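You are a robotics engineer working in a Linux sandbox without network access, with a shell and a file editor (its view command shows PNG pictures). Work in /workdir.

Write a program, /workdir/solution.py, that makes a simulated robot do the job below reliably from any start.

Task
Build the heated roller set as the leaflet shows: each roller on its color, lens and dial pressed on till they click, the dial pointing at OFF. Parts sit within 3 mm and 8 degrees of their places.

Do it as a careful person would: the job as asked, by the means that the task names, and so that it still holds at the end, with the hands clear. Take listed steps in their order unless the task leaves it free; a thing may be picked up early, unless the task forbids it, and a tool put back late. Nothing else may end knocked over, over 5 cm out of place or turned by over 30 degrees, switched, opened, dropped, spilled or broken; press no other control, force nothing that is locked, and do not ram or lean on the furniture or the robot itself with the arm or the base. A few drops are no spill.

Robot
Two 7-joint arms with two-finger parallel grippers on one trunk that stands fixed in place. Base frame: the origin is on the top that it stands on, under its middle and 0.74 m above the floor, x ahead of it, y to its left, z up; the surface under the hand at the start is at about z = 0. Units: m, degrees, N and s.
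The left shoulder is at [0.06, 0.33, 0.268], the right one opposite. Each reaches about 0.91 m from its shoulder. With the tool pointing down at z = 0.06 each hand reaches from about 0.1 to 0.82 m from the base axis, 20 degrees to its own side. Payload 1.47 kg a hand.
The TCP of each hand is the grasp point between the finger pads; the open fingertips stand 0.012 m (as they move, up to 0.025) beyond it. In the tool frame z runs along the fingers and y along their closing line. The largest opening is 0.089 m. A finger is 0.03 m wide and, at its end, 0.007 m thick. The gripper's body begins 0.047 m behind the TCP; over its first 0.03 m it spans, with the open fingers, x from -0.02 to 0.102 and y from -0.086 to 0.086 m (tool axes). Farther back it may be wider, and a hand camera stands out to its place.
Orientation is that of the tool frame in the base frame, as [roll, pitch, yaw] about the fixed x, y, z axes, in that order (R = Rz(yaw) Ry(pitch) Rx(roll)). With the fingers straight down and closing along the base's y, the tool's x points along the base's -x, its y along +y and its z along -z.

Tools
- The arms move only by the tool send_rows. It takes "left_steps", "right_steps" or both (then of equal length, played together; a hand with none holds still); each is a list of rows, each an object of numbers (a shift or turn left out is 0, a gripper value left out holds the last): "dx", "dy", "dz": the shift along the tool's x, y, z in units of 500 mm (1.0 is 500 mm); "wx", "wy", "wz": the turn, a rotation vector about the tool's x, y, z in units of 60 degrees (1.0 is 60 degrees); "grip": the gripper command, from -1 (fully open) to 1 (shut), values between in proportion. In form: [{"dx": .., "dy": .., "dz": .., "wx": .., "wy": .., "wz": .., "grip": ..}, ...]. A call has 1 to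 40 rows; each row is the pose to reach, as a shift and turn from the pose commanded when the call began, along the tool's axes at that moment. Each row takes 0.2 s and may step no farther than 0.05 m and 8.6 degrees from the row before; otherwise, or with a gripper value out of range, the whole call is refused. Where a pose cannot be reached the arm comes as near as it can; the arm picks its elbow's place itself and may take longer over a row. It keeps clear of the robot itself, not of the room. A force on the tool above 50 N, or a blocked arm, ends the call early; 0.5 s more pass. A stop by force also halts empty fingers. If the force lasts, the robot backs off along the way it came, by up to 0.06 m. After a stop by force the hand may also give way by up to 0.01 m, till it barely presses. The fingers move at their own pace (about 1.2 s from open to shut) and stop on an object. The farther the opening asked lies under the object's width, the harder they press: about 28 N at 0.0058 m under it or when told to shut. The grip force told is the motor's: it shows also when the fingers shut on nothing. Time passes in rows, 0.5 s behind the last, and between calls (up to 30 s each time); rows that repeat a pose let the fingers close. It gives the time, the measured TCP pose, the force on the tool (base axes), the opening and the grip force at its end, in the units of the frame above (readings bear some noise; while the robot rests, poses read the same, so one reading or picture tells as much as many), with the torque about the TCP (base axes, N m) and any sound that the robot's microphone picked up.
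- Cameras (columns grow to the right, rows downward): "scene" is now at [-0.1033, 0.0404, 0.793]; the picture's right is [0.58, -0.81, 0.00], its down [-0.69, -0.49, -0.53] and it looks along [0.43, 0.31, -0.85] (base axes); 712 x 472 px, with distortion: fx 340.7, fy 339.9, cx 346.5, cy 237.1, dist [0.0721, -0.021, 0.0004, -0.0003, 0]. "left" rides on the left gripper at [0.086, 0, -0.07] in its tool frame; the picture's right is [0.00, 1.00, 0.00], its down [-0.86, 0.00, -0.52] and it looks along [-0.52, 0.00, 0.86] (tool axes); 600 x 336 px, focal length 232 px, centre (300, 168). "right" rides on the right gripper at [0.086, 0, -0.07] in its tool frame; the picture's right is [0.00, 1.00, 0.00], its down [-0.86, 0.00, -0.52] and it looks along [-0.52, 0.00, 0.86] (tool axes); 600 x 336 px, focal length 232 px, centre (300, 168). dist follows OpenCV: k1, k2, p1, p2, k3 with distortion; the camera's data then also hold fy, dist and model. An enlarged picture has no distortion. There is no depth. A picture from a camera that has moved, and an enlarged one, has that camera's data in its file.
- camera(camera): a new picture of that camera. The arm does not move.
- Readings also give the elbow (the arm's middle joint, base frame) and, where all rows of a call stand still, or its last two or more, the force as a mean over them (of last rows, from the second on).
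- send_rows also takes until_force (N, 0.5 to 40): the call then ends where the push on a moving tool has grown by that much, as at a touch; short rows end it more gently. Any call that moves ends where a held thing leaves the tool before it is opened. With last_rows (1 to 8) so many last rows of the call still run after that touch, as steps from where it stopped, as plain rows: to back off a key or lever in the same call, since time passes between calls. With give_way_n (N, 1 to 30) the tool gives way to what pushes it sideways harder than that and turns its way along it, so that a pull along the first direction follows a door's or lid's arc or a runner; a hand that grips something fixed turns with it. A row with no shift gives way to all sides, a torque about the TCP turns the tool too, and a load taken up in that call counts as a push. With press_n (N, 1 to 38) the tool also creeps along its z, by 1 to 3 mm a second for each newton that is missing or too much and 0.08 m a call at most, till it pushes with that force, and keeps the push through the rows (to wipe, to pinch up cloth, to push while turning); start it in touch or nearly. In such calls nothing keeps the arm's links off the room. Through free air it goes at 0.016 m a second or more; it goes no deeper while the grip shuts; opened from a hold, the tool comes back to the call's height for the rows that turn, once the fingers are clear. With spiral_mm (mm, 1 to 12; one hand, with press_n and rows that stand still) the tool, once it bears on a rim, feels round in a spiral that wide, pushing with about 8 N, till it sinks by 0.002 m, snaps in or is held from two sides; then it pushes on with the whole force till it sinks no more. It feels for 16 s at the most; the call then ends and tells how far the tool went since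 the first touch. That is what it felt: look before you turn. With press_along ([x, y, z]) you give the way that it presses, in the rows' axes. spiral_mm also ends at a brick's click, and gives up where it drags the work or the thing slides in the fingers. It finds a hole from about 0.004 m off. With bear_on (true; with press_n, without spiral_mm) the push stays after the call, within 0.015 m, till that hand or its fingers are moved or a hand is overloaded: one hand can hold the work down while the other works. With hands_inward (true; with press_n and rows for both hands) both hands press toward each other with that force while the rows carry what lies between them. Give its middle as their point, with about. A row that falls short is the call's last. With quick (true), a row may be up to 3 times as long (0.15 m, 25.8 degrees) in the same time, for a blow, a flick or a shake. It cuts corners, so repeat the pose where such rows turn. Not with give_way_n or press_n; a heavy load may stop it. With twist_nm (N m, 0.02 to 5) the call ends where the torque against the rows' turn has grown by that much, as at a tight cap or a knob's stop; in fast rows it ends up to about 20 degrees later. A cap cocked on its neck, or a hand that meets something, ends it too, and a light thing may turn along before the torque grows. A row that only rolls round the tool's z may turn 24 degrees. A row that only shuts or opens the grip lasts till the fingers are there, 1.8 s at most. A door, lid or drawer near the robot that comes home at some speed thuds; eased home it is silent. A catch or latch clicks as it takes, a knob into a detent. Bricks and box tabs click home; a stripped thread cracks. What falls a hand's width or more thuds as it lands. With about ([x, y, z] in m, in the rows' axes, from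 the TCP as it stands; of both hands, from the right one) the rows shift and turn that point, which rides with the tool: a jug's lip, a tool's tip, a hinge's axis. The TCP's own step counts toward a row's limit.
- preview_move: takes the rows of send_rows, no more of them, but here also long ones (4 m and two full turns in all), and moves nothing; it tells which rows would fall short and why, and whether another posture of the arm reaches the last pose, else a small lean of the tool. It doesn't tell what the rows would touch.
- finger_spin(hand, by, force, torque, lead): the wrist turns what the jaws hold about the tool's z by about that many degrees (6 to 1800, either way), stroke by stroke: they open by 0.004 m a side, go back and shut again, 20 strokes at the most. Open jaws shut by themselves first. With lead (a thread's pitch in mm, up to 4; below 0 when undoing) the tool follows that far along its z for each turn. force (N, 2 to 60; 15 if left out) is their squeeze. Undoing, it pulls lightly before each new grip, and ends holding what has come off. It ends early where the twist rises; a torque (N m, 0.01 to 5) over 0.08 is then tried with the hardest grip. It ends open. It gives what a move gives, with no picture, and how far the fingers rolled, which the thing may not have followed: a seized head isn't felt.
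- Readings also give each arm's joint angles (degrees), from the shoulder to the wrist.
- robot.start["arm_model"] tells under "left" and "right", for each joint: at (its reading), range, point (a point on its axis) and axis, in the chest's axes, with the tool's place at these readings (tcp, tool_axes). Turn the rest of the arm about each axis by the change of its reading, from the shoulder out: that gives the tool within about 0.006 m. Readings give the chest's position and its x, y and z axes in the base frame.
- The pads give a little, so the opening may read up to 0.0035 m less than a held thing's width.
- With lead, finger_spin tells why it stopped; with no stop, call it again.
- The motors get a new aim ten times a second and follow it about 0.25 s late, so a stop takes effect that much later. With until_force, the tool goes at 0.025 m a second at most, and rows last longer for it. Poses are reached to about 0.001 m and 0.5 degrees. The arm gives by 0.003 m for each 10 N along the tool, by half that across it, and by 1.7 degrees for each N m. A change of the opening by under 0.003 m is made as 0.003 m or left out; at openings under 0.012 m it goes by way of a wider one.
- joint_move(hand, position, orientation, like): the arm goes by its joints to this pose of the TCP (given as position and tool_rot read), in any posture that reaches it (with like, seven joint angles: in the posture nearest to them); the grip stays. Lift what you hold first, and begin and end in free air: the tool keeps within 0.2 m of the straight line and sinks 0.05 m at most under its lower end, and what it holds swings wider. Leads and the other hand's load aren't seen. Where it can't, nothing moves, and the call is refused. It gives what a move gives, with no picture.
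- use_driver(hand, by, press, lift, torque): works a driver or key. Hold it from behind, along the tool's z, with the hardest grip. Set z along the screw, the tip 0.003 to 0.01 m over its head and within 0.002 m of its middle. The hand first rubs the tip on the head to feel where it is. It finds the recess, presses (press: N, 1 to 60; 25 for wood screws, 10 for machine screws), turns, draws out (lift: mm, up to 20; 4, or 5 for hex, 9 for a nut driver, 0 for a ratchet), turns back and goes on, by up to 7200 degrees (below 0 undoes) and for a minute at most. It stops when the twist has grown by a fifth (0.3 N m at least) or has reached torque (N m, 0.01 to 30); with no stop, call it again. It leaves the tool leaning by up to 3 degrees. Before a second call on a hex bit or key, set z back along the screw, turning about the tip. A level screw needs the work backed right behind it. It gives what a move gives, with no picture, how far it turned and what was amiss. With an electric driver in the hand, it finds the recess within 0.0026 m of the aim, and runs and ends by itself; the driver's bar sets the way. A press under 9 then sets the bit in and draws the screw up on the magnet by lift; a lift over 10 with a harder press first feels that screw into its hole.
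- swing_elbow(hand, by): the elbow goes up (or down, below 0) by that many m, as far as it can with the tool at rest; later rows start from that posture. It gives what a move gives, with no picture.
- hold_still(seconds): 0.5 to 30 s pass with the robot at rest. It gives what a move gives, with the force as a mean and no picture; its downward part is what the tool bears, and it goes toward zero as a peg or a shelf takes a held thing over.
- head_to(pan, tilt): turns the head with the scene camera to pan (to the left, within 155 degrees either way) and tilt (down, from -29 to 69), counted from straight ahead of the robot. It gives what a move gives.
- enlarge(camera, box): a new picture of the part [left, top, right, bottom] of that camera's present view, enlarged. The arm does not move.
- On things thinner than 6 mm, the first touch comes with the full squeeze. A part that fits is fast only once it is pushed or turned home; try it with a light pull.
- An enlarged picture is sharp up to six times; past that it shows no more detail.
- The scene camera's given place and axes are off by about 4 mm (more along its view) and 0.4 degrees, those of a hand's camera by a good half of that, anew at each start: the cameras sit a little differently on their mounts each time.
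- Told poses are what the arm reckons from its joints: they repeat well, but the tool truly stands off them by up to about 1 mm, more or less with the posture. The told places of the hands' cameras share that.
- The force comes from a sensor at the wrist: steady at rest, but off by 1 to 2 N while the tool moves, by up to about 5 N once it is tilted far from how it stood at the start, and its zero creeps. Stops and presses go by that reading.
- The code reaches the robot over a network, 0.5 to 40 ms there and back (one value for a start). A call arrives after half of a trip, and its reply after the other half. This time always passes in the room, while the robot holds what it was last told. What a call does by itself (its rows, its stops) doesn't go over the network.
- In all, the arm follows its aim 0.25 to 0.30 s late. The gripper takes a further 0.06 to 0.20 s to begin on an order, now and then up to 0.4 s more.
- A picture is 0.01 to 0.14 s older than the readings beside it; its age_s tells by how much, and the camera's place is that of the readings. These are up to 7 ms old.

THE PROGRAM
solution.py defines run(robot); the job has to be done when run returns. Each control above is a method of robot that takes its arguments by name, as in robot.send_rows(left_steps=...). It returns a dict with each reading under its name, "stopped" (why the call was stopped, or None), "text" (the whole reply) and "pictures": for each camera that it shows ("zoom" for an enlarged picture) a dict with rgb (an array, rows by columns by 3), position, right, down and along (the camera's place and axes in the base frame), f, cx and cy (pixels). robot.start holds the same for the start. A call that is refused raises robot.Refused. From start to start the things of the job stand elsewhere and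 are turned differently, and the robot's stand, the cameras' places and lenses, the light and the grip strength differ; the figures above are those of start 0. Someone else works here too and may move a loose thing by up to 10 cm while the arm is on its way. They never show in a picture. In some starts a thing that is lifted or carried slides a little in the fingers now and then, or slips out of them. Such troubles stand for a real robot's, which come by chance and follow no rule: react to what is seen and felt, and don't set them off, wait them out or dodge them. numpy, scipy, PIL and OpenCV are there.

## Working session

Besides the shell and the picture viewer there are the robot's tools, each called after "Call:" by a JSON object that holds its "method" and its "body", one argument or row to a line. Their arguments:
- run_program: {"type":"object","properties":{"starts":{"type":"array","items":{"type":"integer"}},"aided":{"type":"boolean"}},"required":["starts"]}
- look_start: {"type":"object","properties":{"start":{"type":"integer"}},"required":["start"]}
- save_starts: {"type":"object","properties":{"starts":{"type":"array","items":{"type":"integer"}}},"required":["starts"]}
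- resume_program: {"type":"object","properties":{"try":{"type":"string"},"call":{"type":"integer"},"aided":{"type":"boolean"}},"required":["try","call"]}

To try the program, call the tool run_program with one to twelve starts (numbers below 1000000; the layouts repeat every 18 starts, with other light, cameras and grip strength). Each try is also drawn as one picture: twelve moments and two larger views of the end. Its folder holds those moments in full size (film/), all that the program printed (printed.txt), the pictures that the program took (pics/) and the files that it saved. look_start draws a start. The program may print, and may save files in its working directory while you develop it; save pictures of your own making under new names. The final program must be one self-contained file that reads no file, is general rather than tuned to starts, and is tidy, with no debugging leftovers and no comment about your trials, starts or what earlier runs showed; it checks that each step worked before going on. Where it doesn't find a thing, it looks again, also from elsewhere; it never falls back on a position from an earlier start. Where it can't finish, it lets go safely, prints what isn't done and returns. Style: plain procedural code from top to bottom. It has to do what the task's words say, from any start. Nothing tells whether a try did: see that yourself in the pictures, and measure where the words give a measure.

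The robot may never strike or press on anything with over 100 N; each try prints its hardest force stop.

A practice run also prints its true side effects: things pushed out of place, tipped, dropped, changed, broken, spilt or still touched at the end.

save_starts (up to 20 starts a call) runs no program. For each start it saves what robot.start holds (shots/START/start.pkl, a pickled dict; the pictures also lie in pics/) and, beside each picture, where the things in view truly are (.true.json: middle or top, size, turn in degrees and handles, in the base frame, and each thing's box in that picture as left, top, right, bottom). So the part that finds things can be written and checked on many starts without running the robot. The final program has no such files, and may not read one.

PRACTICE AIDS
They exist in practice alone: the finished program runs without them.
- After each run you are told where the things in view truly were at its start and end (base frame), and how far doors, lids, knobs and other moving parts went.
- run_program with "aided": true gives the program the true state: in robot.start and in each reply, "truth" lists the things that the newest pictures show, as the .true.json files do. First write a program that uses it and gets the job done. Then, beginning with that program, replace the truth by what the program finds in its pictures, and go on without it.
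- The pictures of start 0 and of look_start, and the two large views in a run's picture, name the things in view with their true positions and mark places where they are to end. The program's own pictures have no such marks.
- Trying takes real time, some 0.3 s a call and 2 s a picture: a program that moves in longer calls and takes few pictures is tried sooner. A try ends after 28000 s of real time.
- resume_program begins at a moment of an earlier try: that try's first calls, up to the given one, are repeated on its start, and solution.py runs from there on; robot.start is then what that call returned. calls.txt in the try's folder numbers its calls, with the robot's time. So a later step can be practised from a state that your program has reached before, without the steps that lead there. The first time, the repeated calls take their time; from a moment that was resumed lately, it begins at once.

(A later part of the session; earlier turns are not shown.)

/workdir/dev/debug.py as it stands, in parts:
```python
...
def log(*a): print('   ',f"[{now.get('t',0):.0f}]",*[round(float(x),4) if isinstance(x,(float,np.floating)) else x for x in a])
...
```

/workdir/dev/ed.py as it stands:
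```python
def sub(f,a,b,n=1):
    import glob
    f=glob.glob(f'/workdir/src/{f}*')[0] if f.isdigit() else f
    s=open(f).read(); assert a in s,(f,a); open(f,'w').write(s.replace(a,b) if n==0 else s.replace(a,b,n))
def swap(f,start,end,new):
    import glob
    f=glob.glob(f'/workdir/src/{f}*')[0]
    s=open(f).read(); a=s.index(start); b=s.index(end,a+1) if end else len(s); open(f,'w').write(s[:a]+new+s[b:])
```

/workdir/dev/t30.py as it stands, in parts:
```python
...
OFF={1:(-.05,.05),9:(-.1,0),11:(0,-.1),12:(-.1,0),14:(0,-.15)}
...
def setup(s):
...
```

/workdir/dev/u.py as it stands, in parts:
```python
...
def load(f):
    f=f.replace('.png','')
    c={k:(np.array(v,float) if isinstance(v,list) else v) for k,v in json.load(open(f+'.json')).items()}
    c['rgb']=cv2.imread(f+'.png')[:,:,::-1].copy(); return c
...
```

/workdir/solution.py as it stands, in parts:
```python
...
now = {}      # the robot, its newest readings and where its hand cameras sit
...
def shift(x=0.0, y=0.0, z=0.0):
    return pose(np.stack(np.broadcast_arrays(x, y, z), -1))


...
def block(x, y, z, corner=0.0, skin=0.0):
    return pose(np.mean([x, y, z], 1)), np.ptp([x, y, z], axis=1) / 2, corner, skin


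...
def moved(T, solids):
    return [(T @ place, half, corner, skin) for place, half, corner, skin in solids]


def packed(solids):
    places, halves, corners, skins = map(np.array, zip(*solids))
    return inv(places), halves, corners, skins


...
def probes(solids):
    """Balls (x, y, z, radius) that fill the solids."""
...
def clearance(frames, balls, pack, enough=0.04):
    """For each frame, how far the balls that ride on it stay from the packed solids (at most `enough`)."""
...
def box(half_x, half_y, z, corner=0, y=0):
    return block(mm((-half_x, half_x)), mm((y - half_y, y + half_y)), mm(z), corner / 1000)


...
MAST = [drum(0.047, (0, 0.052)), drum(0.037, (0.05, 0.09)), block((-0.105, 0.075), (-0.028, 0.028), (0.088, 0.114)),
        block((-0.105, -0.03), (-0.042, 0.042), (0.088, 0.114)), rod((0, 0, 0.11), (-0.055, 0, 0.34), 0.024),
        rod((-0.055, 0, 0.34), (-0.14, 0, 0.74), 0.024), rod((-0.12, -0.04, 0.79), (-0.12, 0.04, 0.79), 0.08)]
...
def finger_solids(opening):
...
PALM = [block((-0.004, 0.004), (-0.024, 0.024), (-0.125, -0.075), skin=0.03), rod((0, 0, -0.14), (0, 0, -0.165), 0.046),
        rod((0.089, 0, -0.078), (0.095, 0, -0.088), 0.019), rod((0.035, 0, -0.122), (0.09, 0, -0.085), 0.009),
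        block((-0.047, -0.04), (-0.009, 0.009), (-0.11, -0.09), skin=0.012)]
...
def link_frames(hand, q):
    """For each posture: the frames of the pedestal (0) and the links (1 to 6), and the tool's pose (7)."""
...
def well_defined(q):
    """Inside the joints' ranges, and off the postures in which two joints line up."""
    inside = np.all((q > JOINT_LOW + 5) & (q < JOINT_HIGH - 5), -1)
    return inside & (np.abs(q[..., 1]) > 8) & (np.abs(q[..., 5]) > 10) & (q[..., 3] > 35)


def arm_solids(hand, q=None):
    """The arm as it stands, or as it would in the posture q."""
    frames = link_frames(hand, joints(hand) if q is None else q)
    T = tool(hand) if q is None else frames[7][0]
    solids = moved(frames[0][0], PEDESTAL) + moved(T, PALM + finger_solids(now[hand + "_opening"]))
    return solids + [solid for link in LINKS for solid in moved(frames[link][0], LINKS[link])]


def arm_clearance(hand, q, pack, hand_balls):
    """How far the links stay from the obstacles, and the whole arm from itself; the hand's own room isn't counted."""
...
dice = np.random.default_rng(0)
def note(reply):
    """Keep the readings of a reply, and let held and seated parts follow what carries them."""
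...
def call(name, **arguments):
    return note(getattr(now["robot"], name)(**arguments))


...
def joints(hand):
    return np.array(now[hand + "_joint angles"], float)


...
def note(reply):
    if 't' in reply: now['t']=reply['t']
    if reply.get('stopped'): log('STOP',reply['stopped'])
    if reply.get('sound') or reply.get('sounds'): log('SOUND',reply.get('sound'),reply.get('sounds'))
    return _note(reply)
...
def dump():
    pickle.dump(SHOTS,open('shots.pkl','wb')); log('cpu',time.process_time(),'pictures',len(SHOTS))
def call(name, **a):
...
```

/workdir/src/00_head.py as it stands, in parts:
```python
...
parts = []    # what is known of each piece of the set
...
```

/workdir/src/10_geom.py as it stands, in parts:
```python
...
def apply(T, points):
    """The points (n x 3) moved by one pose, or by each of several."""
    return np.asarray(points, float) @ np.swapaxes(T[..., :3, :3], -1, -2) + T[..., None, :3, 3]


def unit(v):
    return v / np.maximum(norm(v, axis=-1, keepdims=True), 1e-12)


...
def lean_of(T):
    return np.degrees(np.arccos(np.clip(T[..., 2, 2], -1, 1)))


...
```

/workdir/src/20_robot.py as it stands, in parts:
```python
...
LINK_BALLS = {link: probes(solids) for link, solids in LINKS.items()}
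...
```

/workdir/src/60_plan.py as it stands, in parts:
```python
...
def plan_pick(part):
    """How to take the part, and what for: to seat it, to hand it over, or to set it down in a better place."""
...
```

View /workdir/start0/pics/000_scene.png

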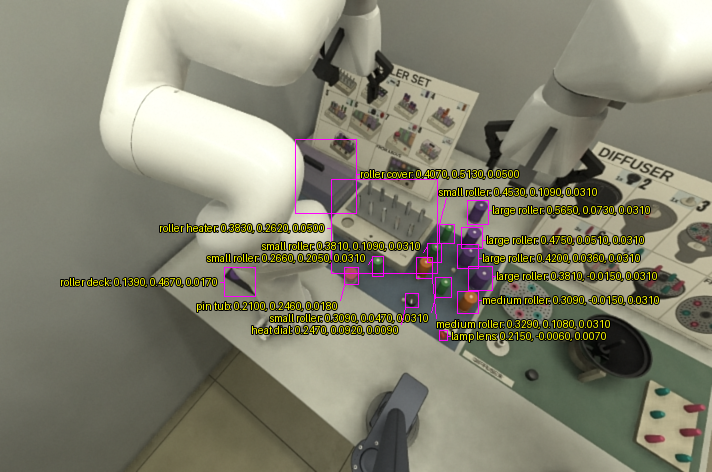

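```bash
cd /workdir && ls runs | tail -5; cat runs/016*/printed.txt | cut -c1-400; cat dev/t31.py dev/t32.py
```

```text
013_start9
014_start0
014_start18
015_start2
016_start2
    [21] plan deck left seat 535 [  8. -29. -37. 157. 152. -48. -21.] [-20.     0.    32.67   0.   180.     0.  ]
    [53] seen deck [ 0.63 -0.22  0.83  0.67 -0.23 -0.15]
    [54] seen deck [ 0.54 -0.07  0.91  0.87 -0.36 -0.03]
    [58] closed 0.006 0.006 [-0.2, -0.3, 0.4]
    [63] REFUSED joint_move [-29.52 -31.43  52.63 134.22  59.72  22.58  52.11] [ 28.3 -35.4 -23.3 152.9 134.4 -37.9 -21.2] it found no way there; nothing moved
    [63] REFUSED joint_move [ -7.67 -34.4   29.78 151.65  63.34  22.45  62.81] [ 28.3 -35.4 -23.3 152.9 134.4 -37.9 -21.2] it found no way there; nothing moved
    [65] REFUSED joint_move [-39.1  -25.99  57.44 140.89  26.37  56.6   93.  ] [ 15.5 -28.8  12.3 154.5 103.8 -27.3  13.7] it found no way there; nothing moved
    [65] REFUSED joint_move [-39.1  -25.99  57.44 140.89  26.37  56.6   93.  ] [ 15.5 -28.8  12.3 154.5 103.8 -27.3  13.7] it found no way there; nothing moved
    [65] REFUSED joint_move [-39.1  -25.99  57.44 140.89  26.37  56.6   93.  ] [ 15.5 -28.8  12.3 154.5 103.8 -27.3  13.7] it found no way there; nothing moved
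    [65] REFUSED joint_move [-39.1  -25.99  57.44 140.89  26.37  56.6   93.  ] [ 15.5 -28.8  12.3 154.5 103.8 -27.3  13.7] it found no way there; nothing moved
the left arm did not follow its way
    [65] REFUSED joint_move [-39.1  -25.99  57.44 140.89  26.37  56.6   93.  ] [ 15.5 -28.8  12.3 154.5 103.8 -27.3  13.7] it found no way there; nothing moved
    [65] REFUSED joint_move [-39.1  -25.99  57.44 140.89  26.37  56.6   93.  ] [ 15.5 -28.8  12.3 154.5 103.8 -27.3  13.7] it found no way there; nothing moved
    [65] REFUSED joint_move [-39.1  -25.99  57.44 140.89  26.37  56.6   93.  ] [ 15.5 -28.8  12.3 154.5 103.8 -27.3  13.7] it found no way there; nothing moved
    [65] REFUSED joint_move [-39.1  -25.99  57.44 140.89  26.37  56.6   93.  ] [ 15.5 -28.8  12.3 154.5 103.8 -27.3  13.7] it found no way there; nothing moved
    [65] REFUSED joint_move [-39.1  -25.99  57.44 140.89  26.37  56.6   93.  ] [ 15.5 -28.8  12.3 154.5 103.8 -27.3  13.7] it found no way there; nothing moved
    [65] REFUSED joint_move [-39.1  -25.99  57.44 140.89  26.37  56.6   93.  ] [ 15.5 -28.8  12.3 154.5 103.8 -27.3  13.7] it found no way there; nothing moved
the left arm did not follow its way
Stopped: the deck could not be seated
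    [65] cpu 26.6605 pictures 12
__name__='x'
exec(open('dev/t30.py').read())
for s,k in ((12,'dial'),(14,'large'),(17,'lens'),(12,'lens'),(13,'lens'),(9,'dial')):
    setup(s)
    print(s,[(t['kind'],t['centre'][:2],t['yaw']) for t in truth(s) if t['kind']==k or t['centre'][0]<0.17 and t['centre'][1]<0.3])
for s,i in ((12,12),(14,5),(17,13)):
    setup(s)
    for p in parts[1:i]: p['seated']=True
    note({}); p=parts[i]; print(s,p['kind'],p['T'][:3,3])
    for fam in (seating_grips(p['kind']) if i!=13 else carrying_grips(p)):
        tools=(twins(p['kind'],p['T'])[:,None]@fam['G']).reshape(-1,4,4); balls=probes(PALM+finger_solids(fam['width']+PLAY))
        c=np.min([clearance(shift(z=z)@tools,balls,packed(things([p]))) for z in (0,.01,.025,.045,.07,.09)],0)
        print('  ',fam['width'],fam['price'].max(),'best hand room',c.max().round(4),(c>0.001).sum(),[np.isfinite(postures(h,tools[c>0.001])[...,0]).any(1).sum() for h in HANDS])
exec(open('dev/lib.py').read())
now['left_opening']=0.006
balls=probes(PALM+finger_solids(0.006))
for a,b in [([8,-29,-37,157,152,-48,-21],[28.3,-35.4,-23.3,152.9,134.4,-37.9,-21.2]),([28.3,-35.4,-23.3,152.9,134.4,-37.9,-21.2],[-29.52,-31.43,52.63,134.22,59.72,22.58,52.11]),([28.3,-35.4,-23.3,152.9,134.4,-37.9,-21.2],[-7.67,-34.4,29.78,151.65,63.34,22.45,62.81]),([28.3,-35.4,-23.3,152.9,134.4,-37.9,-21.2],[15.5,-28.8,12.3,154.5,103.8,-27.3,13.7]),([15.5,-28.8,12.3,154.5,103.8,-27.3,13.7],[-39.1,-25.99,57.44,140.89,26.37,56.6,93.])]:
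    q=np.linspace(a,b,7); T=link_frames('left',q)[7]
    print((180-lean_of(T)).round(),T[:,2,3],T[:,0,3],arm_clearance('left',q,packed([TABLE]),balls))
```

```bash
cd /workdir && cat runs/016*/calls.txt | tail -30; cat > dev/e_jm.py <<'EOF'
np.set_printoptions(precision=1, suppress=True, linewidth=200)
def jm(hand,q):
    q=np.array(q,float); T=link_frames(hand,q)[7][0]
    angles = Rotation.from_matrix(T[:3, :3]).as_euler("xyz", degrees=True)
    a=joints(hand); t0=now.get('t',0)
    try:
        r=call("joint_move", hand=hand, position=T[:3, 3].tolist(), orientation=angles.tolist(), like=q.tolist()); now['t']=r['t']
        print('ok ',a,'->',q,'off',np.abs(joints(hand)-q).max().round(1),'dt',round(r['t']-t0,1),r['stopped']); return True
    except now['robot'].Refused as e:
        print('REF',a,'->',q,e); return False
def run(robot):
    now['robot']=robot; note(robot.start); print(joints('left'),now['left_opening'])
    A=joints('left'); B=np.array([-39.1,-25.99,57.44,140.89,26.37,56.6,93.])
    jm('left',B)
    for s in (0.75,0.5,0.4,0.3,0.2,0.1):
        if jm('left',A+(B-A)*s): break
    for s in (1,0.9,0.8,0.7,0.6,0.5):
        if jm('left',A+(B-A)*s): break
    jm('left',B)
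    jm('left',A)
EOF
cat src/00* src/10* src/15* src/20* src/30* dev/e_jm.py > solution.py
```

```text
11 8.1 s joint_move
12 9.1 s hold_still
13 11.0 s joint_move
14 12.0 s hold_still
15 12.0 s camera
16 14.7 s joint_move
17 15.7 s hold_still
18 15.7 s camera
19 18.1 s joint_move
20 19.1 s hold_still
21 19.1 s camera
22 20.4 s joint_move
23 21.4 s hold_still
24 21.4 s camera
25 46.5 s send_rows
26 47.6 s joint_move
27 50.2 s joint_move
28 51.6 s joint_move
29 52.6 s hold_still
30 52.6 s camera
31 54.3 s send_rows
32 54.3 s camera
33 55.1 s send_rows
34 57.1 s send_rows
35 58.4 s send_rows
36 59.7 s send_rows
37 61.0 s send_rows
38 62.2 s joint_move
39 63.2 s joint_move
40 64.8 s joint_move
```

Call:
{"method": "resume_program", "body": {
  "try": "016_start2",
  "call": 40
}}

```text
start 2: the program ran to its end; ended at 69 s after 12 calls; force stops 0; side effects: rs deck is still touched; picture: runs/017_start2/film.png
truly, at the start (base frame, m): roller heater middle [0.385, 0.173, 0.05], turned -87.0 degrees; roller deck middle [0.203, 0.467, 0.018], turned -14.0 degrees; large roller middle [0.381, -0.116, 0.031], turned -90.0 degrees; large roller middle [0.453, -0.116, 0.031], turned -90.0 degrees; medium roller middle [0.185, -0.115, 0.031], turned 12.0 degrees; small roller middle [0.415, 0.018, 0.031], turned 159.0 degrees; small roller middle [0.309, -0.054, 0.031], turned -90.0 degrees; small roller middle [0.365, 0.023, 0.031], turned -2.0 degrees; small roller middle [0.112, 0.064, 0.031], turned -101.0 degrees; medium roller middle [0.309, 0.009, 0.031], turned -90.0 degrees; large roller middle [0.472, -0.014, 0.031], turned -87.0 degrees; large roller middle [0.358, -0.06, 0.031], turned -101.0 degrees; pin tub middle [0.212,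 0.09, 0.018], turned 66.0 degrees; roller cover middle [0.404, 0.426, 0.05], turned -85.0 degrees; heat dial middle [0.093, -0.071, 0.009], turned -70.0 degrees; lamp lens middle [0.196, -0.169, 0.007], turned -170.0 degrees
truly, at the end (base frame, m): roller heater middle [0.385, 0.173, 0.05], turned -87.0 degrees; roller deck middle [0.409, 0.174, 0.147], turned -87.0 degrees; large roller middle [0.381, -0.116, 0.031], turned -90.0 degrees; large roller middle [0.453, -0.116, 0.031], turned -90.0 degrees; medium roller middle [0.185, -0.115, 0.031], turned 12.0 degrees; small roller middle [0.415, 0.018, 0.031], turned 159.0 degrees; small roller middle [0.309, -0.054, 0.031], turned -90.0 degrees; small roller middle [0.365, 0.023, 0.031], turned -2.0 degrees; small roller middle [0.112, 0.064, 0.031], turned -101.0 degrees; medium roller middle [0.309, 0.009, 0.031], turned -90.0 degrees; large roller middle [0.472, -0.014, 0.031], turned -87.0 degrees; large roller middle [0.358, -0.06, 0.031], turned -101.0 degrees; pin tub middle [0.212, 0.09, 0.018], turned 66.0 degrees; roller cover middle [0.404, 0.426, 0.05], turned -85.0 degrees; heat dial middle [0.093, -0.071, 0.009], turned -70.0 degrees; lamp lens middle [0.196, -0.169, 0.007], turned -170.0 degrees
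[ 15.5 -28.6  12.3 154.3 103.9 -27.5  13.8] 0.006
REF [ 15.5 -28.6  12.3 154.3 103.9 -27.5  13.8] -> [-39.1 -26.   57.4 140.9  26.4  56.6  93. ] it found no way there; nothing moved
REF [ 15.5 -28.6  12.3 154.3 103.9 -27.5  13.8] -> [-25.5 -26.6  46.2 144.2  45.8  35.6  73.2] it found no way there; nothing moved
REF [ 15.5 -28.6  12.3 154.3 103.9 -27.5  13.8] -> [-11.8 -27.3  34.9 147.6  65.1  14.5  53.4] it found no way there; nothing moved
REF [ 15.5 -28.6  12.3 154.3 103.9 -27.5  13.8] -> [ -6.3 -27.6  30.4 148.9  72.9   6.1  45.5] it found no way there; nothing moved
REF [ 15.5 -28.6  12.3 154.3 103.9 -27.5  13.8] -> [ -0.9 -27.8  25.8 150.3  80.6  -2.3  37.6] it found no way there; nothing moved
ok  [ 15.5 -28.6  12.3 154.3 103.9 -27.5  13.8] -> [  4.6 -28.1  21.3 151.6  88.4 -10.7  29.6] off 0.5 dt 65.8 None
REF [  4.3 -28.1  21.6 151.5  88.7 -10.5  29.1] -> [-39.1 -26.   57.4 140.9  26.4  56.6  93. ] it found no way there; nothing moved
REF [  4.3 -28.1  21.6 151.5  88.7 -10.5  29.1] -> [-33.6 -26.3  52.9 142.2  34.1  48.2  85.1] it found no way there; nothing moved
REF [  4.3 -28.1  21.6 151.5  88.7 -10.5  29.1] -> [-28.2 -26.5  48.4 143.6  41.9  39.8  77.2] it found no way there; nothing moved
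ok  [  4.3 -28.1  21.6 151.5  88.7 -10.5  29.1] -> [-22.7 -26.8  43.9 144.9  49.6  31.4  69.2] off 1.5 dt 1.8 None
ok  [-21.2 -26.2  42.7 145.2  48.5  30.5  70.2] -> [-39.1 -26.   57.4 140.9  26.4  56.6  93. ] off 1.3 dt 1.2 None
REF [-37.8 -25.2  56.3 141.   25.3  56.3  93.8] -> [ 15.5 -28.6  12.3 154.3 103.9 -27.5  13.8] it found no way there; nothing moved
```

```bash
cd /workdir && cat > dev/t33.py <<'EOF'
exec(open('dev/lib.py').read())
import glob,re
np.set_printoptions(precision=3,suppress=True,linewidth=200)
for l in open(glob.glob('runs/017*/printed.txt')[0]):
    m=re.findall(r'\[([^\]]*)\]',l)
    if len(m)<2: continue
    a,b=[np.array(x.split(),float) for x in m[:2]]
    q=np.linspace(a,b,21); T=link_frames('left',q)[7]; p=T[:,:3,3]; s=np.linspace(0,1,21)[:,None]
    tilt=180-lean_of(T)
    u=unit(p[-1]-p[0]); dev=norm((p-p[0])-((p-p[0])@u)[:,None]*u,axis=1).max()
    from scipy.spatial.transform import Slerp
    sl=Slerp([0,1],Rotation.from_matrix(T[[0,-1],:3,:3]))(s[:,0]); rdev=np.degrees((sl.inv()*Rotation.from_matrix(T[:,:3,:3])).magnitude()).max()
    print(l[:3],'tilt',tilt[[0,-1]].round(),tilt.max().round(),'dev',dev.round(3),'z',p[[0,-1],2],p[:,2].min().round(3),p[:,2].max().round(3),'rdev',rdev.round(),'p',p[-1])
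EOF
python dev/t33.py
```

```text
REF tilt [56.  0.] 59.0 dev 0.132 z [0.285 0.167] 0.167 0.313 rdev 28.0 p [0.409 0.193 0.167]
REF tilt [56. 27.] 59.0 dev 0.078 z [0.285 0.224] 0.224 0.312 rdev 17.0 p [0.471 0.151 0.224]
REF tilt [56. 48.] 59.0 dev 0.034 z [0.285 0.287] 0.285 0.313 rdev 8.0 p [0.508 0.173 0.287]
REF tilt [56. 53.] 59.0 dev 0.021 z [0.285 0.304] 0.285 0.313 rdev 5.0 p [0.513 0.197 0.304]
REF tilt [56. 57.] 59.0 dev 0.012 z [0.285 0.312] 0.285 0.312 rdev 3.0 p [0.51  0.229 0.312]
ok  tilt [56. 59.] 59.0 dev 0.005 z [0.285 0.311] 0.285 0.311 rdev 1.0 p [0.5   0.263 0.311]
REF tilt [59.  0.] 59.0 dev 0.086 z [0.311 0.167] 0.167 0.313 rdev 18.0 p [0.409 0.193 0.167]
REF tilt [59. 11.] 59.0 dev 0.069 z [0.311 0.186] 0.186 0.313 rdev 14.0 p [0.436 0.169 0.186]
REF tilt [59. 22.] 59.0 dev 0.053 z [0.311 0.21 ] 0.21 0.313 rdev 11.0 p [0.46  0.155 0.21 ]
ok  tilt [59. 32.] 59.0 dev 0.037 z [0.311 0.237] 0.237 0.313 rdev 8.0 p [0.481 0.15  0.237]
ok  tilt [32.  0.] 32.0 dev 0.012 z [0.237 0.167] 0.167 0.237 rdev 2.0 p [0.409 0.193 0.167]
REF tilt [ 0. 56.] 58.0 dev 0.131 z [0.167 0.285] 0.167 0.311 rdev 28.0 p [0.454 0.33  0.285]
```

```bash
cd /workdir && cat > dev/e_jm.py <<'EOF'
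import pickle,time
np.set_printoptions(precision=1, suppress=True, linewidth=200)
LOG=[]
def jm(hand,q,tag):
    q=np.array(q,float); T=link_frames(hand,q)[7][0]
    angles = Rotation.from_matrix(T[:3, :3]).as_euler("xyz", degrees=True)
    a=joints(hand)
    try:
        r=call("joint_move", hand=hand, position=T[:3, 3].tolist(), orientation=angles.tolist(), like=q.tolist())
        LOG.append((tag,a,q,joints(hand),r['stopped'],now['left_opening'])); return True
    except now['robot'].Refused as e:
        LOG.append((tag,a,q,None,str(e),now['left_opening'])); return False
def walk(n,tag,load):
    hand='left'
    pack=packed(MAST+[block((-2, 2), (0.62, 2), (-1, 2)), block((-1, 1), (-1, 1), (0, 0.13)), block((0.5, 1), (-1, 1), (0, 0.27)), block((0.7, 2), (-1, 1), (0, 2))]+arm_solids('right'))
    balls=probes(PALM+finger_solids(0.03)+load)
    def free(q): return np.minimum(arm_clearance(hand, q, pack, balls), clearance(link_frames(hand, q)[7], balls, pack))>0.015
    k=0; tries=0
    while k<n and tries<40000:
        tries+=1
        a=joints(hand); b=a+dice.normal(size=7)*dice.choice((15,35,55))*np.array([1,.6,1,.6,1.2,1.2,1])
        if not well_defined(b) or b[1]>0: continue
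        T=link_frames(hand,b)[7][0]
        if 180-lean_of(T)>65 or T[2,3]>0.45 or abs(b[5])>60 and dice.uniform()<0.7: continue
        share=np.linspace(0,1,20)[:,None]; q=a+share*(b-a); p=link_frames(hand,q)[7][:,:3,3]
        if not (norm(p - p[0] - share * (p[-1] - p[0]), axis=1).max() < 0.18 and p[:, 2].min() > min(p[0, 2], p[-1, 2]) - 0.04 and free(q[2:]).all()): continue
        jm(hand,b,tag); k+=1
def run(robot):
    now['robot']=robot; note(robot.start)
    walk(150,'load',moved(shift(z=0.025),[box(130,55,(-12,12))]))
    pickle.dump(LOG,open('log.pkl','wb')); print(len(LOG),sum(l[3] is None for l in LOG))
EOF
cat src/00* src/10* src/15* src/20* src/30* dev/e_jm.py > solution.py
```

```text
(no output)
```

Call:
{"method": "resume_program", "body": {
  "try": "016_start2",
  "call": 40
}}

```text
start 2: the program ran to its end; ended at 263 s after 150 calls; force stops 0; side effects: rs deck is still touched; picture: runs/018_start2/film.png
truly, at the start (base frame, m): roller heater middle [0.385, 0.173, 0.05], turned -87.0 degrees; roller deck middle [0.203, 0.467, 0.018], turned -14.0 degrees; large roller middle [0.381, -0.116, 0.031], turned -90.0 degrees; large roller middle [0.453, -0.116, 0.031], turned -90.0 degrees; medium roller middle [0.185, -0.115, 0.031], turned 12.0 degrees; small roller middle [0.415, 0.018, 0.031], turned 159.0 degrees; small roller middle [0.309, -0.054, 0.031], turned -90.0 degrees; small roller middle [0.365, 0.023, 0.031], turned -2.0 degrees; small roller middle [0.112, 0.064, 0.031], turned -101.0 degrees; medium roller middle [0.309, 0.009, 0.031], turned -90.0 degrees; large roller middle [0.472, -0.014, 0.031], turned -87.0 degrees; large roller middle [0.358, -0.06, 0.031], turned -101.0 degrees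; pin tub middle [0.212, 0.09, 0.018], turned 66.0 degrees; roller cover middle [0.404, 0.426, 0.05], turned -85.0 degrees; heat dial middle [0.093, -0.071, 0.009], turned -70.0 degrees; lamp lens middle [0.196, -0.169, 0.007], turned -170.0 degrees
truly, at the end (base frame, m): roller heater middle [0.385, 0.173, 0.05], turned -87.0 degrees; roller deck middle [0.301, 0.126, 0.244], turned -7.0 degrees; large roller middle [0.381, -0.116, 0.031], turned -90.0 degrees; large roller middle [0.453, -0.116, 0.031], turned -90.0 degrees; medium roller middle [0.185, -0.115, 0.031], turned 12.0 degrees; small roller middle [0.415, 0.018, 0.031], turned 159.0 degrees; small roller middle [0.309, -0.054, 0.031], turned -90.0 degrees; small roller middle [0.365, 0.023, 0.031], turned -2.0 degrees; small roller middle [0.112, 0.064, 0.031], turned -101.0 degrees; medium roller middle [0.309, 0.009, 0.031], turned -90.0 degrees; large roller middle [0.472, -0.014, 0.031], turned -87.0 degrees; large roller middle [0.358, -0.06, 0.031], turned -101.0 degrees; pin tub middle [0.212, 0.09, 0.018], turned 66.0 degrees; roller cover middle [0.404, 0.426, 0.05], turned -85.0 degrees; heat dial middle [0.093, -0.071, 0.009], turned -70.0 degrees; lamp lens middle [0.196, -0.169, 0.007], turned -170.0 degrees
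150 3
```

```bash
cd /workdir && cat > dev/t34.py <<'EOF'
exec(open('dev/lib.py').read())
np.set_printoptions(precision=0,suppress=True,linewidth=200)
L=pickle.load(open(glob.glob(f'runs/{sys.argv[1]}*/log.pkl')[0],'rb'))
cross=0
for tag,a,b,c,st,op in L:
    q=np.linspace(a,b,21); T=link_frames('left',q)[7]; p=T[:,:3,3]
    tilt=180-lean_of(T); x=a[5]*b[5]<0; cross+=x
    if c is None or np.abs(c-b).max()>4 or st: print('REF' if c is None else 'off',a,b,c,x,tilt[[0,-1]],tilt.max().round(),st,op)
    elif x: print('ok ',a,b,tilt[[0,-1]],tilt.max().round())
print(cross)
EOF
python dev/t34.py 018
```

```text
off [ 58. -44.   5. 150. 133. -29.  44.] [ 44. -54. -10. 144. 149. -31.  66.] [ 51. -45.  -2. 144. 145. -31.  45.] False [58. 61.] 61.0 stopped (left hand): the arm was blocked (forearm on something outside); the commanded pose is now the measured one 0.006
REF [ 62. -24.   5. 145. 104. -24.  76.] [ 36. -45.  38. 143.  40.  19.  91.] None True [58. 58.] 70.0 it found no way there; nothing moved 0.006
off [ 46. -32.  -8. 129. 146. -53.  74.] [ 62. -38. -30. 130. 152. -58.  90.] [ 57. -37. -27. 130. 153. -57.  87.] False [41. 28.] 41.0 stopped (left hand): the arm was blocked (forearm on something outside); the commanded pose is now the measured one 0.006
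off [ 72. -38. -11. 143. 144. -44.  93.] [ 93. -44. -10. 160. 101. -69.  95.] [ 88. -43.  -6. 159. 102. -66.  94.] False [39. 65.] 65.0 None 0.006
REF [ -0. -22.  79. 132. 124. -46.  86.] [ 17. -36.  58. 136.  41.  13. 151.] None True [62. 55.] 72.0 it found no way there; nothing moved 0.006
off [ 77. -26.  -5. 163.  90. -45.  50.] [ 78. -28.  -8. 159.  88. -51.  73.] [ 74. -28.  -4. 159.  89. -49.  73.] False [57. 63.] 63.0 None 0.006
off [ 66. -29.  -9. 169.  64. -38.  82.] [ 51. -55. -12. 148. 116. -52.  69.] [ 55. -41. -11. 148. 110. -43.  57.] False [62. 60.] 66.0 stopped (left hand): the arm was blocked (forearm on something outside); the commanded pose is now the measured one 0.006
off [ 55. -41. -11. 148. 110. -43.  57.] [ 67. -46. -11. 147. 134. -58.  63.] [ 58. -42. -10. 148. 118. -48.  60.] False [59. 40.] 59.0 stopped (left hand): the arm was blocked (forearm on something outside); the commanded pose is now the measured one 0.006
REF [ 72. -37.  -3. 149. 124. -21.  51.] [-12. -47.   9. 144.  42.  50.  57.] None True [58. 46.] 75.0 it found no way there; nothing moved 0.006
off [ 77. -30.   2. 142. 119. -52.  47.] [101. -27. -10. 135. 114. -50.  89.] [ 97. -26.  -7. 134. 116. -48.  87.] False [55. 57.] 57.0 None 0.006
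off [ 92. -43.  -3. 140. 136. -38.  96.] [ 78. -46.  -6. 131. 150. -37. 126.] [ 80. -46.  -6. 131. 147. -37. 129.] False [56. 63.] 63.0 stopped (left hand): the arm was blocked (forearm on something outside); the commanded pose is now the measured one 0.006
off [ 36. -12.  26. 115. 140. -48. 166.] [ 41.  -9.  14. 127. 152. -58. 144.] [ 36. -10.  18. 127. 153. -57. 144.] False [48. 27.] 48.0 None 0.006
off [ 43. -20.  12. 135. 131. -17. 153.] [113. -33.  -6. 135. 162. -75. 137.] [107. -33.  -3. 135. 164. -74. 134.] False [56. 14.] 56.0 None 0.006
off [107. -33.  -3. 135. 164. -74. 134.] [111. -38. -20. 141. 156. -76. 121.] [105. -36. -17. 140. 158. -75. 116.] False [15. 11.] 15.0 None 0.006
3
```

```bash
cd /workdir && cat > dev/t35.py <<'EOF'
exec(open('dev/lib.py').read())
np.set_printoptions(precision=3,suppress=True,linewidth=200)
L=pickle.load(open(glob.glob(f'runs/{sys.argv[1]}*/log.pkl')[0],'rb'))
R=[]
for tag,a,b,c,st,op in L:
    q=np.linspace(a,b,21); T=link_frames('left',q)[7]; p=T[:,:3,3]
    tilt=180-lean_of(T); R.append((tilt.max()-tilt[[0,-1]].max(),tilt.max(),c is None))
    if st and c is not None:
        F=link_frames('left',c)
        for k in (3,4,5):
            B=LINK_BALLS[k]; P=apply(F[k][0],B[:,:3]); print(k,'x',(P[:,0]-B[:,3]).min().round(3),(P[:,0]+B[:,3]).max().round(3),'y',(P[:,1]+B[:,3]).max().round(3),'z',(P[:,2]-B[:,3]).min().round(3),end=' | ')
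        print()
print(np.array(sorted(R)[-12:]))
EOF
python dev/t35.py 018
```

```text
3 x -0.1 0.053 y 0.555 z 0.359 | 4 x -0.035 0.118 y 0.553 z 0.467 | 5 x 0.027 0.182 y 0.372 z 0.463 | 
3 x -0.055 0.089 y 0.56 z 0.378 | 4 x 0.001 0.199 y 0.558 z 0.468 | 5 x 0.114 0.303 y 0.415 z 0.521 | 
3 x -0.075 0.074 y 0.554 z 0.369 | 4 x -0.014 0.153 y 0.552 z 0.471 | 5 x 0.065 0.229 y 0.373 z 0.409 | 
3 x -0.071 0.081 y 0.56 z 0.365 | 4 x -0.007 0.154 y 0.558 z 0.468 | 5 x 0.06 0.213 y 0.375 z 0.417 | 
3 x -0.02 0.148 y 0.566 z 0.356 | 4 x 0.02 0.173 y 0.564 z 0.46 | 5 x 0.035 0.137 y 0.393 z 0.549 | 
[[ 0.158 62.126  0.   ]
 [ 0.21  45.652  0.   ]
 [ 0.221 62.243  0.   ]
 [ 0.233 52.942  0.   ]
 [ 0.234 49.566  0.   ]
 [ 0.273 56.059  0.   ]
 [ 0.455 63.85   0.   ]
 [ 0.523 58.565  0.   ]
 [ 4.578 66.367  0.   ]
 [10.396 72.418  1.   ]
 [12.461 70.356  1.   ]
 [16.954 74.571  1.   ]]
```

View /workdir/runs/018_start2/film.png

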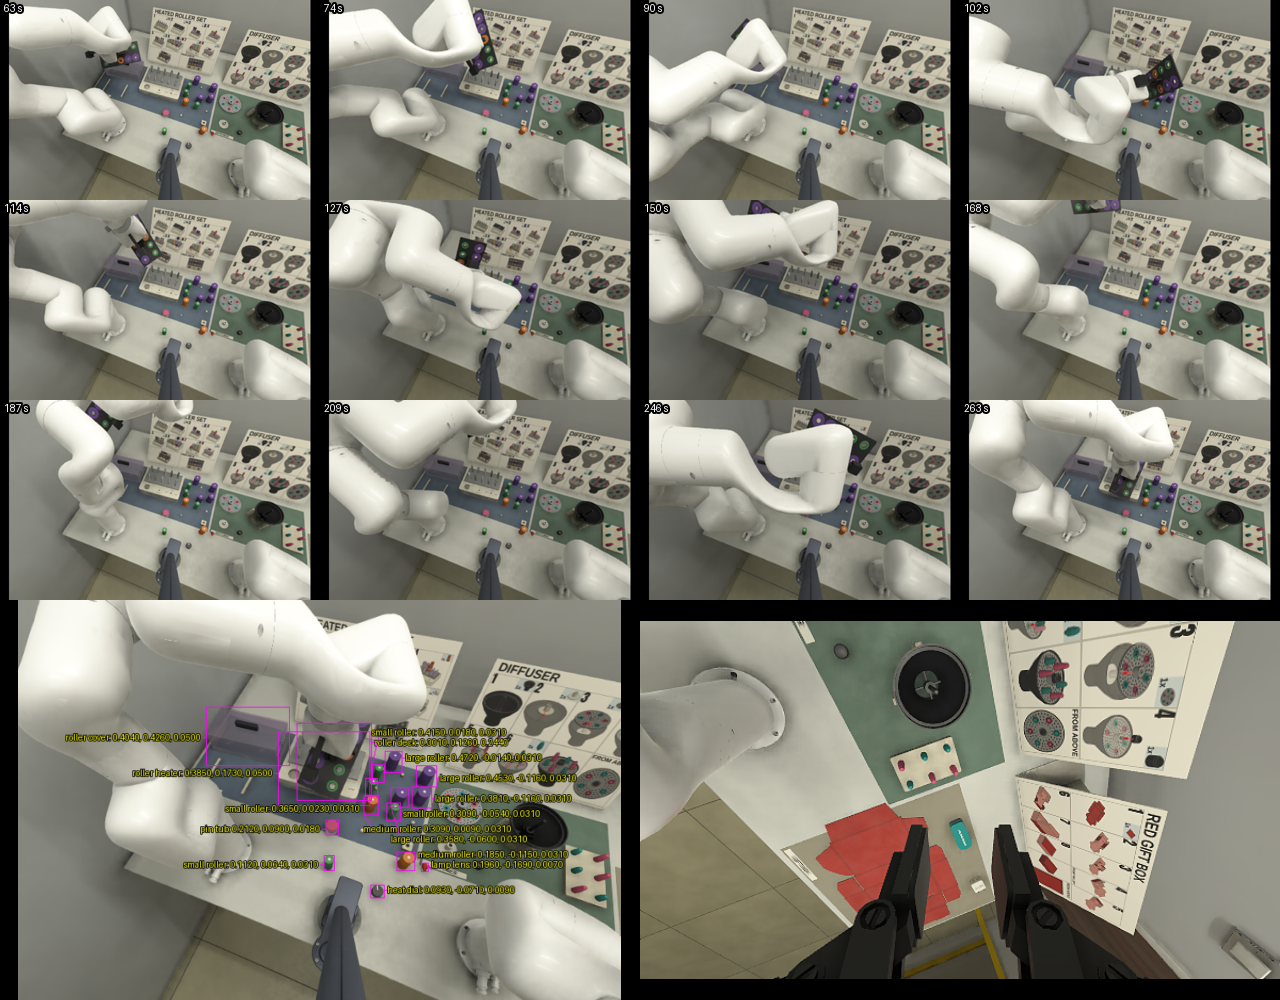

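```bash
cd /workdir && export OMP_NUM_THREADS=1 OPENBLAS_NUM_THREADS=1 && cat > dev/t36.py <<'EOF'
__name__='x'
exec(open('dev/t30.py').read())
OFF[2]=(0,-.1)
_wd=well_defined
for s in map(int,sys.argv[1:]):
    out=[]
    for mode in (0,1,2):
        well_defined=[_wd,lambda q:_wd(q)&(q[...,5]>0),lambda q:_wd(q)&(q[...,5]>0)&(q[...,1]<0)][mode]
        setup(s); p=parts[1]
        try:
            pl=plan_pick(p); G=pl['G']
            out.append(f"{pl['hand'][0]}{pl['price']:.0f} {pl['purpose']} /{180-lean_of(G):.0f} w{pl['width']} {pl['q'].round()}")
        except Trouble as e: out.append('FAIL')
    print(s,parts[1]['T'][:2,3],' | '.join(out),flush=True)
EOF
(python dev/t36.py 0 1 2 3 4 5 6 7 8 > /tmp/a.txt 2>&1 &) ; python dev/t36.py 9 10 11 12 13 14 15 16 17 > /tmp/b.txt 2>&1; sleep 3; cat /tmp/a.txt /tmp/b.txt
```

```text
0 [0.139 0.467] l446 seat /0 w0.006 [ 13. -36. -46. 158. 148. -53.  -3.] | l226 set down /15 w0.006 [ -6. -57. -36. 168. -35.  82.  -9.] | l226 set down /15 w0.006 [ -6. -57. -36. 168. -35.  82.  -9.]
1 [0.055 0.512] l454 seat /0 w0.006 [ -7. -39. -55. 156. 141. -56. -15.] | l232 set down /15 w0.006 [-30. -59. -40. 168. -43.  82. -21.] | l232 set down /15 w0.006 [-30. -59. -40. 168. -43.  82. -21.]
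2 [0.203 0.467] l599 seat /0 w0.006 [  86.   81. -125.  169.   54.   88.   81.] | l599 seat /0 w0.006 [  86.   81. -125.  169.   54.   88.   81.] | l169 set down /15 w0.006 [-22. -38.  -6. 165. -15.  65. -33.]
3 [0.259 0.433] l372 seat /0 w0.006 [-28. -43.  -4. 170.  -3.  54.  57.] | l372 seat /0 w0.006 [-28. -43.  -4. 170.  -3.  54.  57.] | l372 seat /0 w0.006 [-28. -43.  -4. 170.  -3.  54.  57.]
4 [0.15  0.535] l363 seat /0 w0.006 [ -69.  -42.   -1.  169.   -1.   52. -141.] | l363 seat /0 w0.006 [ -69.  -42.   -1.  169.   -1.   52. -141.] | l363 seat /0 w0.006 [ -69.  -42.   -1.  169.   -1.   52. -141.]
Traceback (most recent call last):
  File "/workdir/dev/t36.py", line 11, in <module>
    pl=plan_pick(p); G=pl['G']
  File "src/60_plan.py", line 136, in plan_pick
    poses = twins(kind, part["T"])
  File "src/60_plan.py", line 66, in twins
    return T @ turn("z", np.arange(0, 360, period))
           ~~^~~~~~~~~~~~~~~~~~~~~~~~~~~~~~~~~~~~~~
ValueError: matmul: Input operand 0 does not have enough dimensions (has 0, gufunc core with signature (n?,k),(k,m?)->(n?,m?) requires 1)
9 [0.086 0.542] l457 seat /0 w0.006 [ -50.  -52.  -38.  169.  -33.   61. -141.] | l457 seat /0 w0.006 [ -50.  -52.  -38.  169.  -33.   61. -141.] | l457 seat /0 w0.006 [ -50.  -52.  -38.  169.  -33.   61. -141.]
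10 [0.27  0.482] l286 seat /0 w0.006 [-39. -33.  -1. 164.  -0.  49.  51.] | l286 seat /0 w0.006 [-39. -33.  -1. 164.  -0.  49.  51.] | l286 seat /0 w0.006 [-39. -33.  -1. 164.  -0.  49.  51.]
11 [0.27  0.433] l362 seat /0 w0.006 [ -26.  -41.   -5.  168.   -4.   52. -117.] | l362 seat /0 w0.006 [ -26.  -41.   -5.  168.   -4.   52. -117.] | l362 seat /0 w0.006 [ -26.  -41.   -5.  168.   -4.   52. -117.]
12 [0.008 0.507] l424 seat /0 w0.006 [-24. -35. -56. 154. 143. -53.  -3.] | l201 set down /15 w0.006 [-85. -41.  -5. 168. -14.  65. -33.] | l201 set down /15 w0.006 [-85. -41.  -5. 168. -14.  65. -33.]
13 [0.27  0.533] l329 seat /0 w0.006 [ -37.  -31.   -4.  162.   -3.   48. -129.] | l329 seat /0 w0.006 [ -37.  -31.   -4.  162.   -3.   48. -129.] | l329 seat /0 w0.006 [ -37.  -31.   -4.  162.   -3.   48. -129.]
14 [0.259 0.383] l440 seat /0 w0.006 [ -80.  -30.   53.  152. -150.  -51. -147.] | l646 seat /0 w0.006 [ 115.   68. -132.  170.   45.   75. -153.] | l210 set down /15 w0.006 [-45. -49.  21. 169.  30.  71.  39.]
15 [0.119 0.484] l424 seat /0 w0.006 [ -7. -38. -47. 159. 146. -54. -51.] | l310 set down /15 w0.06 [-69. -44.   1. 169.  -0.  71.  -3.] | l310 set down /15 w0.06 [-69. -44.   1. 169.  -0.  71.  -3.]
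16 [0.219 0.532] l313 seat /0 w0.006 [-45. -35.  -2. 166.  -2.  49. -75.] | l313 seat /0 w0.006 [-45. -35.  -2. 166.  -2.  49. -75.] | l313 seat /0 w0.006 [-45. -35.  -2. 166.  -2.  49. -75.]
17 [0.192 0.497] l367 seat /0 w0.006 [ -6. -61. -44. 169. -41.  69. -33.] | l367 seat /0 w0.006 [ -6. -61. -44. 169. -41.  69. -33.] | l367 seat /0 w0.006 [ -6. -61. -44. 169. -41.  69. -33.]
```

```bash
cd /workdir && export OMP_NUM_THREADS=1 OPENBLAS_NUM_THREADS=1 && python - <<'EOF'
exec(open('dev/ed.py').read())
sub('dev/e_jm.py',"block((-2, 2), (0.62, 2), (-1, 2))","block((-2, 2), (0.55, 2), (-1, 2))")
sub('dev/e_jm.py',"if not well_defined(b) or b[1]>0: continue","if not well_defined(b) or b[5]<10: continue")
sub('dev/e_jm.py',"if 180-lean_of(T)>65 or T[2,3]>0.45 or abs(b[5])>60 and dice.uniform()<0.7: continue","if 180-lean_of(T)>85 or T[2,3]>0.5 or a[1]*b[1]>0 and dice.uniform()<0.8: continue")
sub('dev/e_jm.py',"tries<40000","tries<400000")
sub('dev/e_jm.py',"    walk(150,","    jm('left',[4.6,-28.1,21.3,151.6,88.4,-10.7,29.6],'a'); jm('left',[-22.7,-26.8,43.9,144.9,49.6,31.4,69.2],'a')\n    walk(200,")
sub('dev/t34.py',"x=a[5]*b[5]<0","x=a[1]*b[1]<0")
sub('dev/t34.py',"    elif x: print('ok ',a,b,tilt[[0,-1]],tilt.max().round())\n","")
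EOF
cat src/00* src/10* src/15* src/20* src/30* dev/e_jm.py > solution.py
```

```text
(no output)
```

Call:
{"method": "resume_program", "body": {
  "try": "016_start2",
  "call": 40
}}

```text
start 2: the program ran to its end; ended at 97 s after 6 calls; force stops 0; side effects: rs deck is still touched; picture: runs/019_start2/film.png
truly, at the start (base frame, m): roller heater middle [0.385, 0.173, 0.05], turned -87.0 degrees; roller deck middle [0.203, 0.467, 0.018], turned -14.0 degrees; large roller middle [0.381, -0.116, 0.031], turned -90.0 degrees; large roller middle [0.453, -0.116, 0.031], turned -90.0 degrees; medium roller middle [0.185, -0.115, 0.031], turned 12.0 degrees; small roller middle [0.415, 0.018, 0.031], turned 159.0 degrees; small roller middle [0.309, -0.054, 0.031], turned -90.0 degrees; small roller middle [0.365, 0.023, 0.031], turned -2.0 degrees; small roller middle [0.112, 0.064, 0.031], turned -101.0 degrees; medium roller middle [0.309, 0.009, 0.031], turned -90.0 degrees; large roller middle [0.472, -0.014, 0.031], turned -87.0 degrees; large roller middle [0.358, -0.06, 0.031], turned -101.0 degrees; pin tub middle [0.212, 0.09, 0.018], turned 66.0 degrees; roller cover middle [0.404, 0.426, 0.05], turned -85.0 degrees; heat dial middle [0.093, -0.071, 0.009], turned -70.0 degrees; lamp lens middle [0.196, -0.169, 0.007], turned -170.0 degrees
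truly, at the end (base frame, m): roller heater middle [0.385, 0.173, 0.05], turned -87.0 degrees; roller deck middle [0.517, 0.243, 0.304], turned -89.0 degrees; large roller middle [0.381, -0.116, 0.031], turned -90.0 degrees; large roller middle [0.453, -0.116, 0.031], turned -90.0 degrees; medium roller middle [0.185, -0.115, 0.031], turned 12.0 degrees; small roller middle [0.415, 0.018, 0.031], turned 159.0 degrees; small roller middle [0.309, -0.054, 0.031], turned -90.0 degrees; small roller middle [0.365, 0.023, 0.031], turned -2.0 degrees; small roller middle [0.112, 0.064, 0.031], turned -101.0 degrees; medium roller middle [0.309, 0.009, 0.031], turned -90.0 degrees; large roller middle [0.472, -0.014, 0.031], turned -87.0 degrees; large roller middle [0.358, -0.06, 0.031], turned -101.0 degrees; pin tub middle [0.212, 0.09, 0.018], turned 66.0 degrees; roller cover middle [0.404, 0.426, 0.05], turned -85.0 degrees; heat dial middle [0.093, -0.071, 0.009], turned -70.0 degrees; lamp lens middle [0.196, -0.169, 0.007], turned -170.0 degrees
6 5
```

```bash
cd /workdir && python dev/t34.py 019; python dev/t35.py 019
```

```text
REF [  4. -28.  21. 151.  90. -11.  28.] [-23. -27.  44. 145.  50.  31.  69.] None False [59. 32.] 59.0 it found no way there; nothing moved 0.006
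REF [  4. -28.  21. 151.  90. -11.  28.] [-25. -68.  65. 144.  12.  11.  31.] None False [59. 78.] 78.0 it found no way there; nothing moved 0.006
REF [  4. -28.  21. 151.  90. -11.  28.] [ -9. -87.  69. 147.  33.  25.  -9.] None False [59. 79.] 79.0 it found no way there; nothing moved 0.006
REF [  4. -28.  21. 151.  90. -11.  28.] [-20. -66.  41. 118.  64.  99. -79.] None False [59. 27.] 68.0 it found no way there; nothing moved 0.006
REF [  4. -28.  21. 151.  90. -11.  28.] [-21. -28.  31.  98.  14.  90. -42.] None False [59. 16.] 62.0 it found no way there; nothing moved 0.006
0
[[ 0.    58.554  1.   ]
 [ 0.    77.899  1.   ]
 [ 0.    78.679  1.   ]
 [ 0.069 58.64   0.   ]
 [ 3.535 62.089  1.   ]
 [ 9.062 67.617  1.   ]]
```

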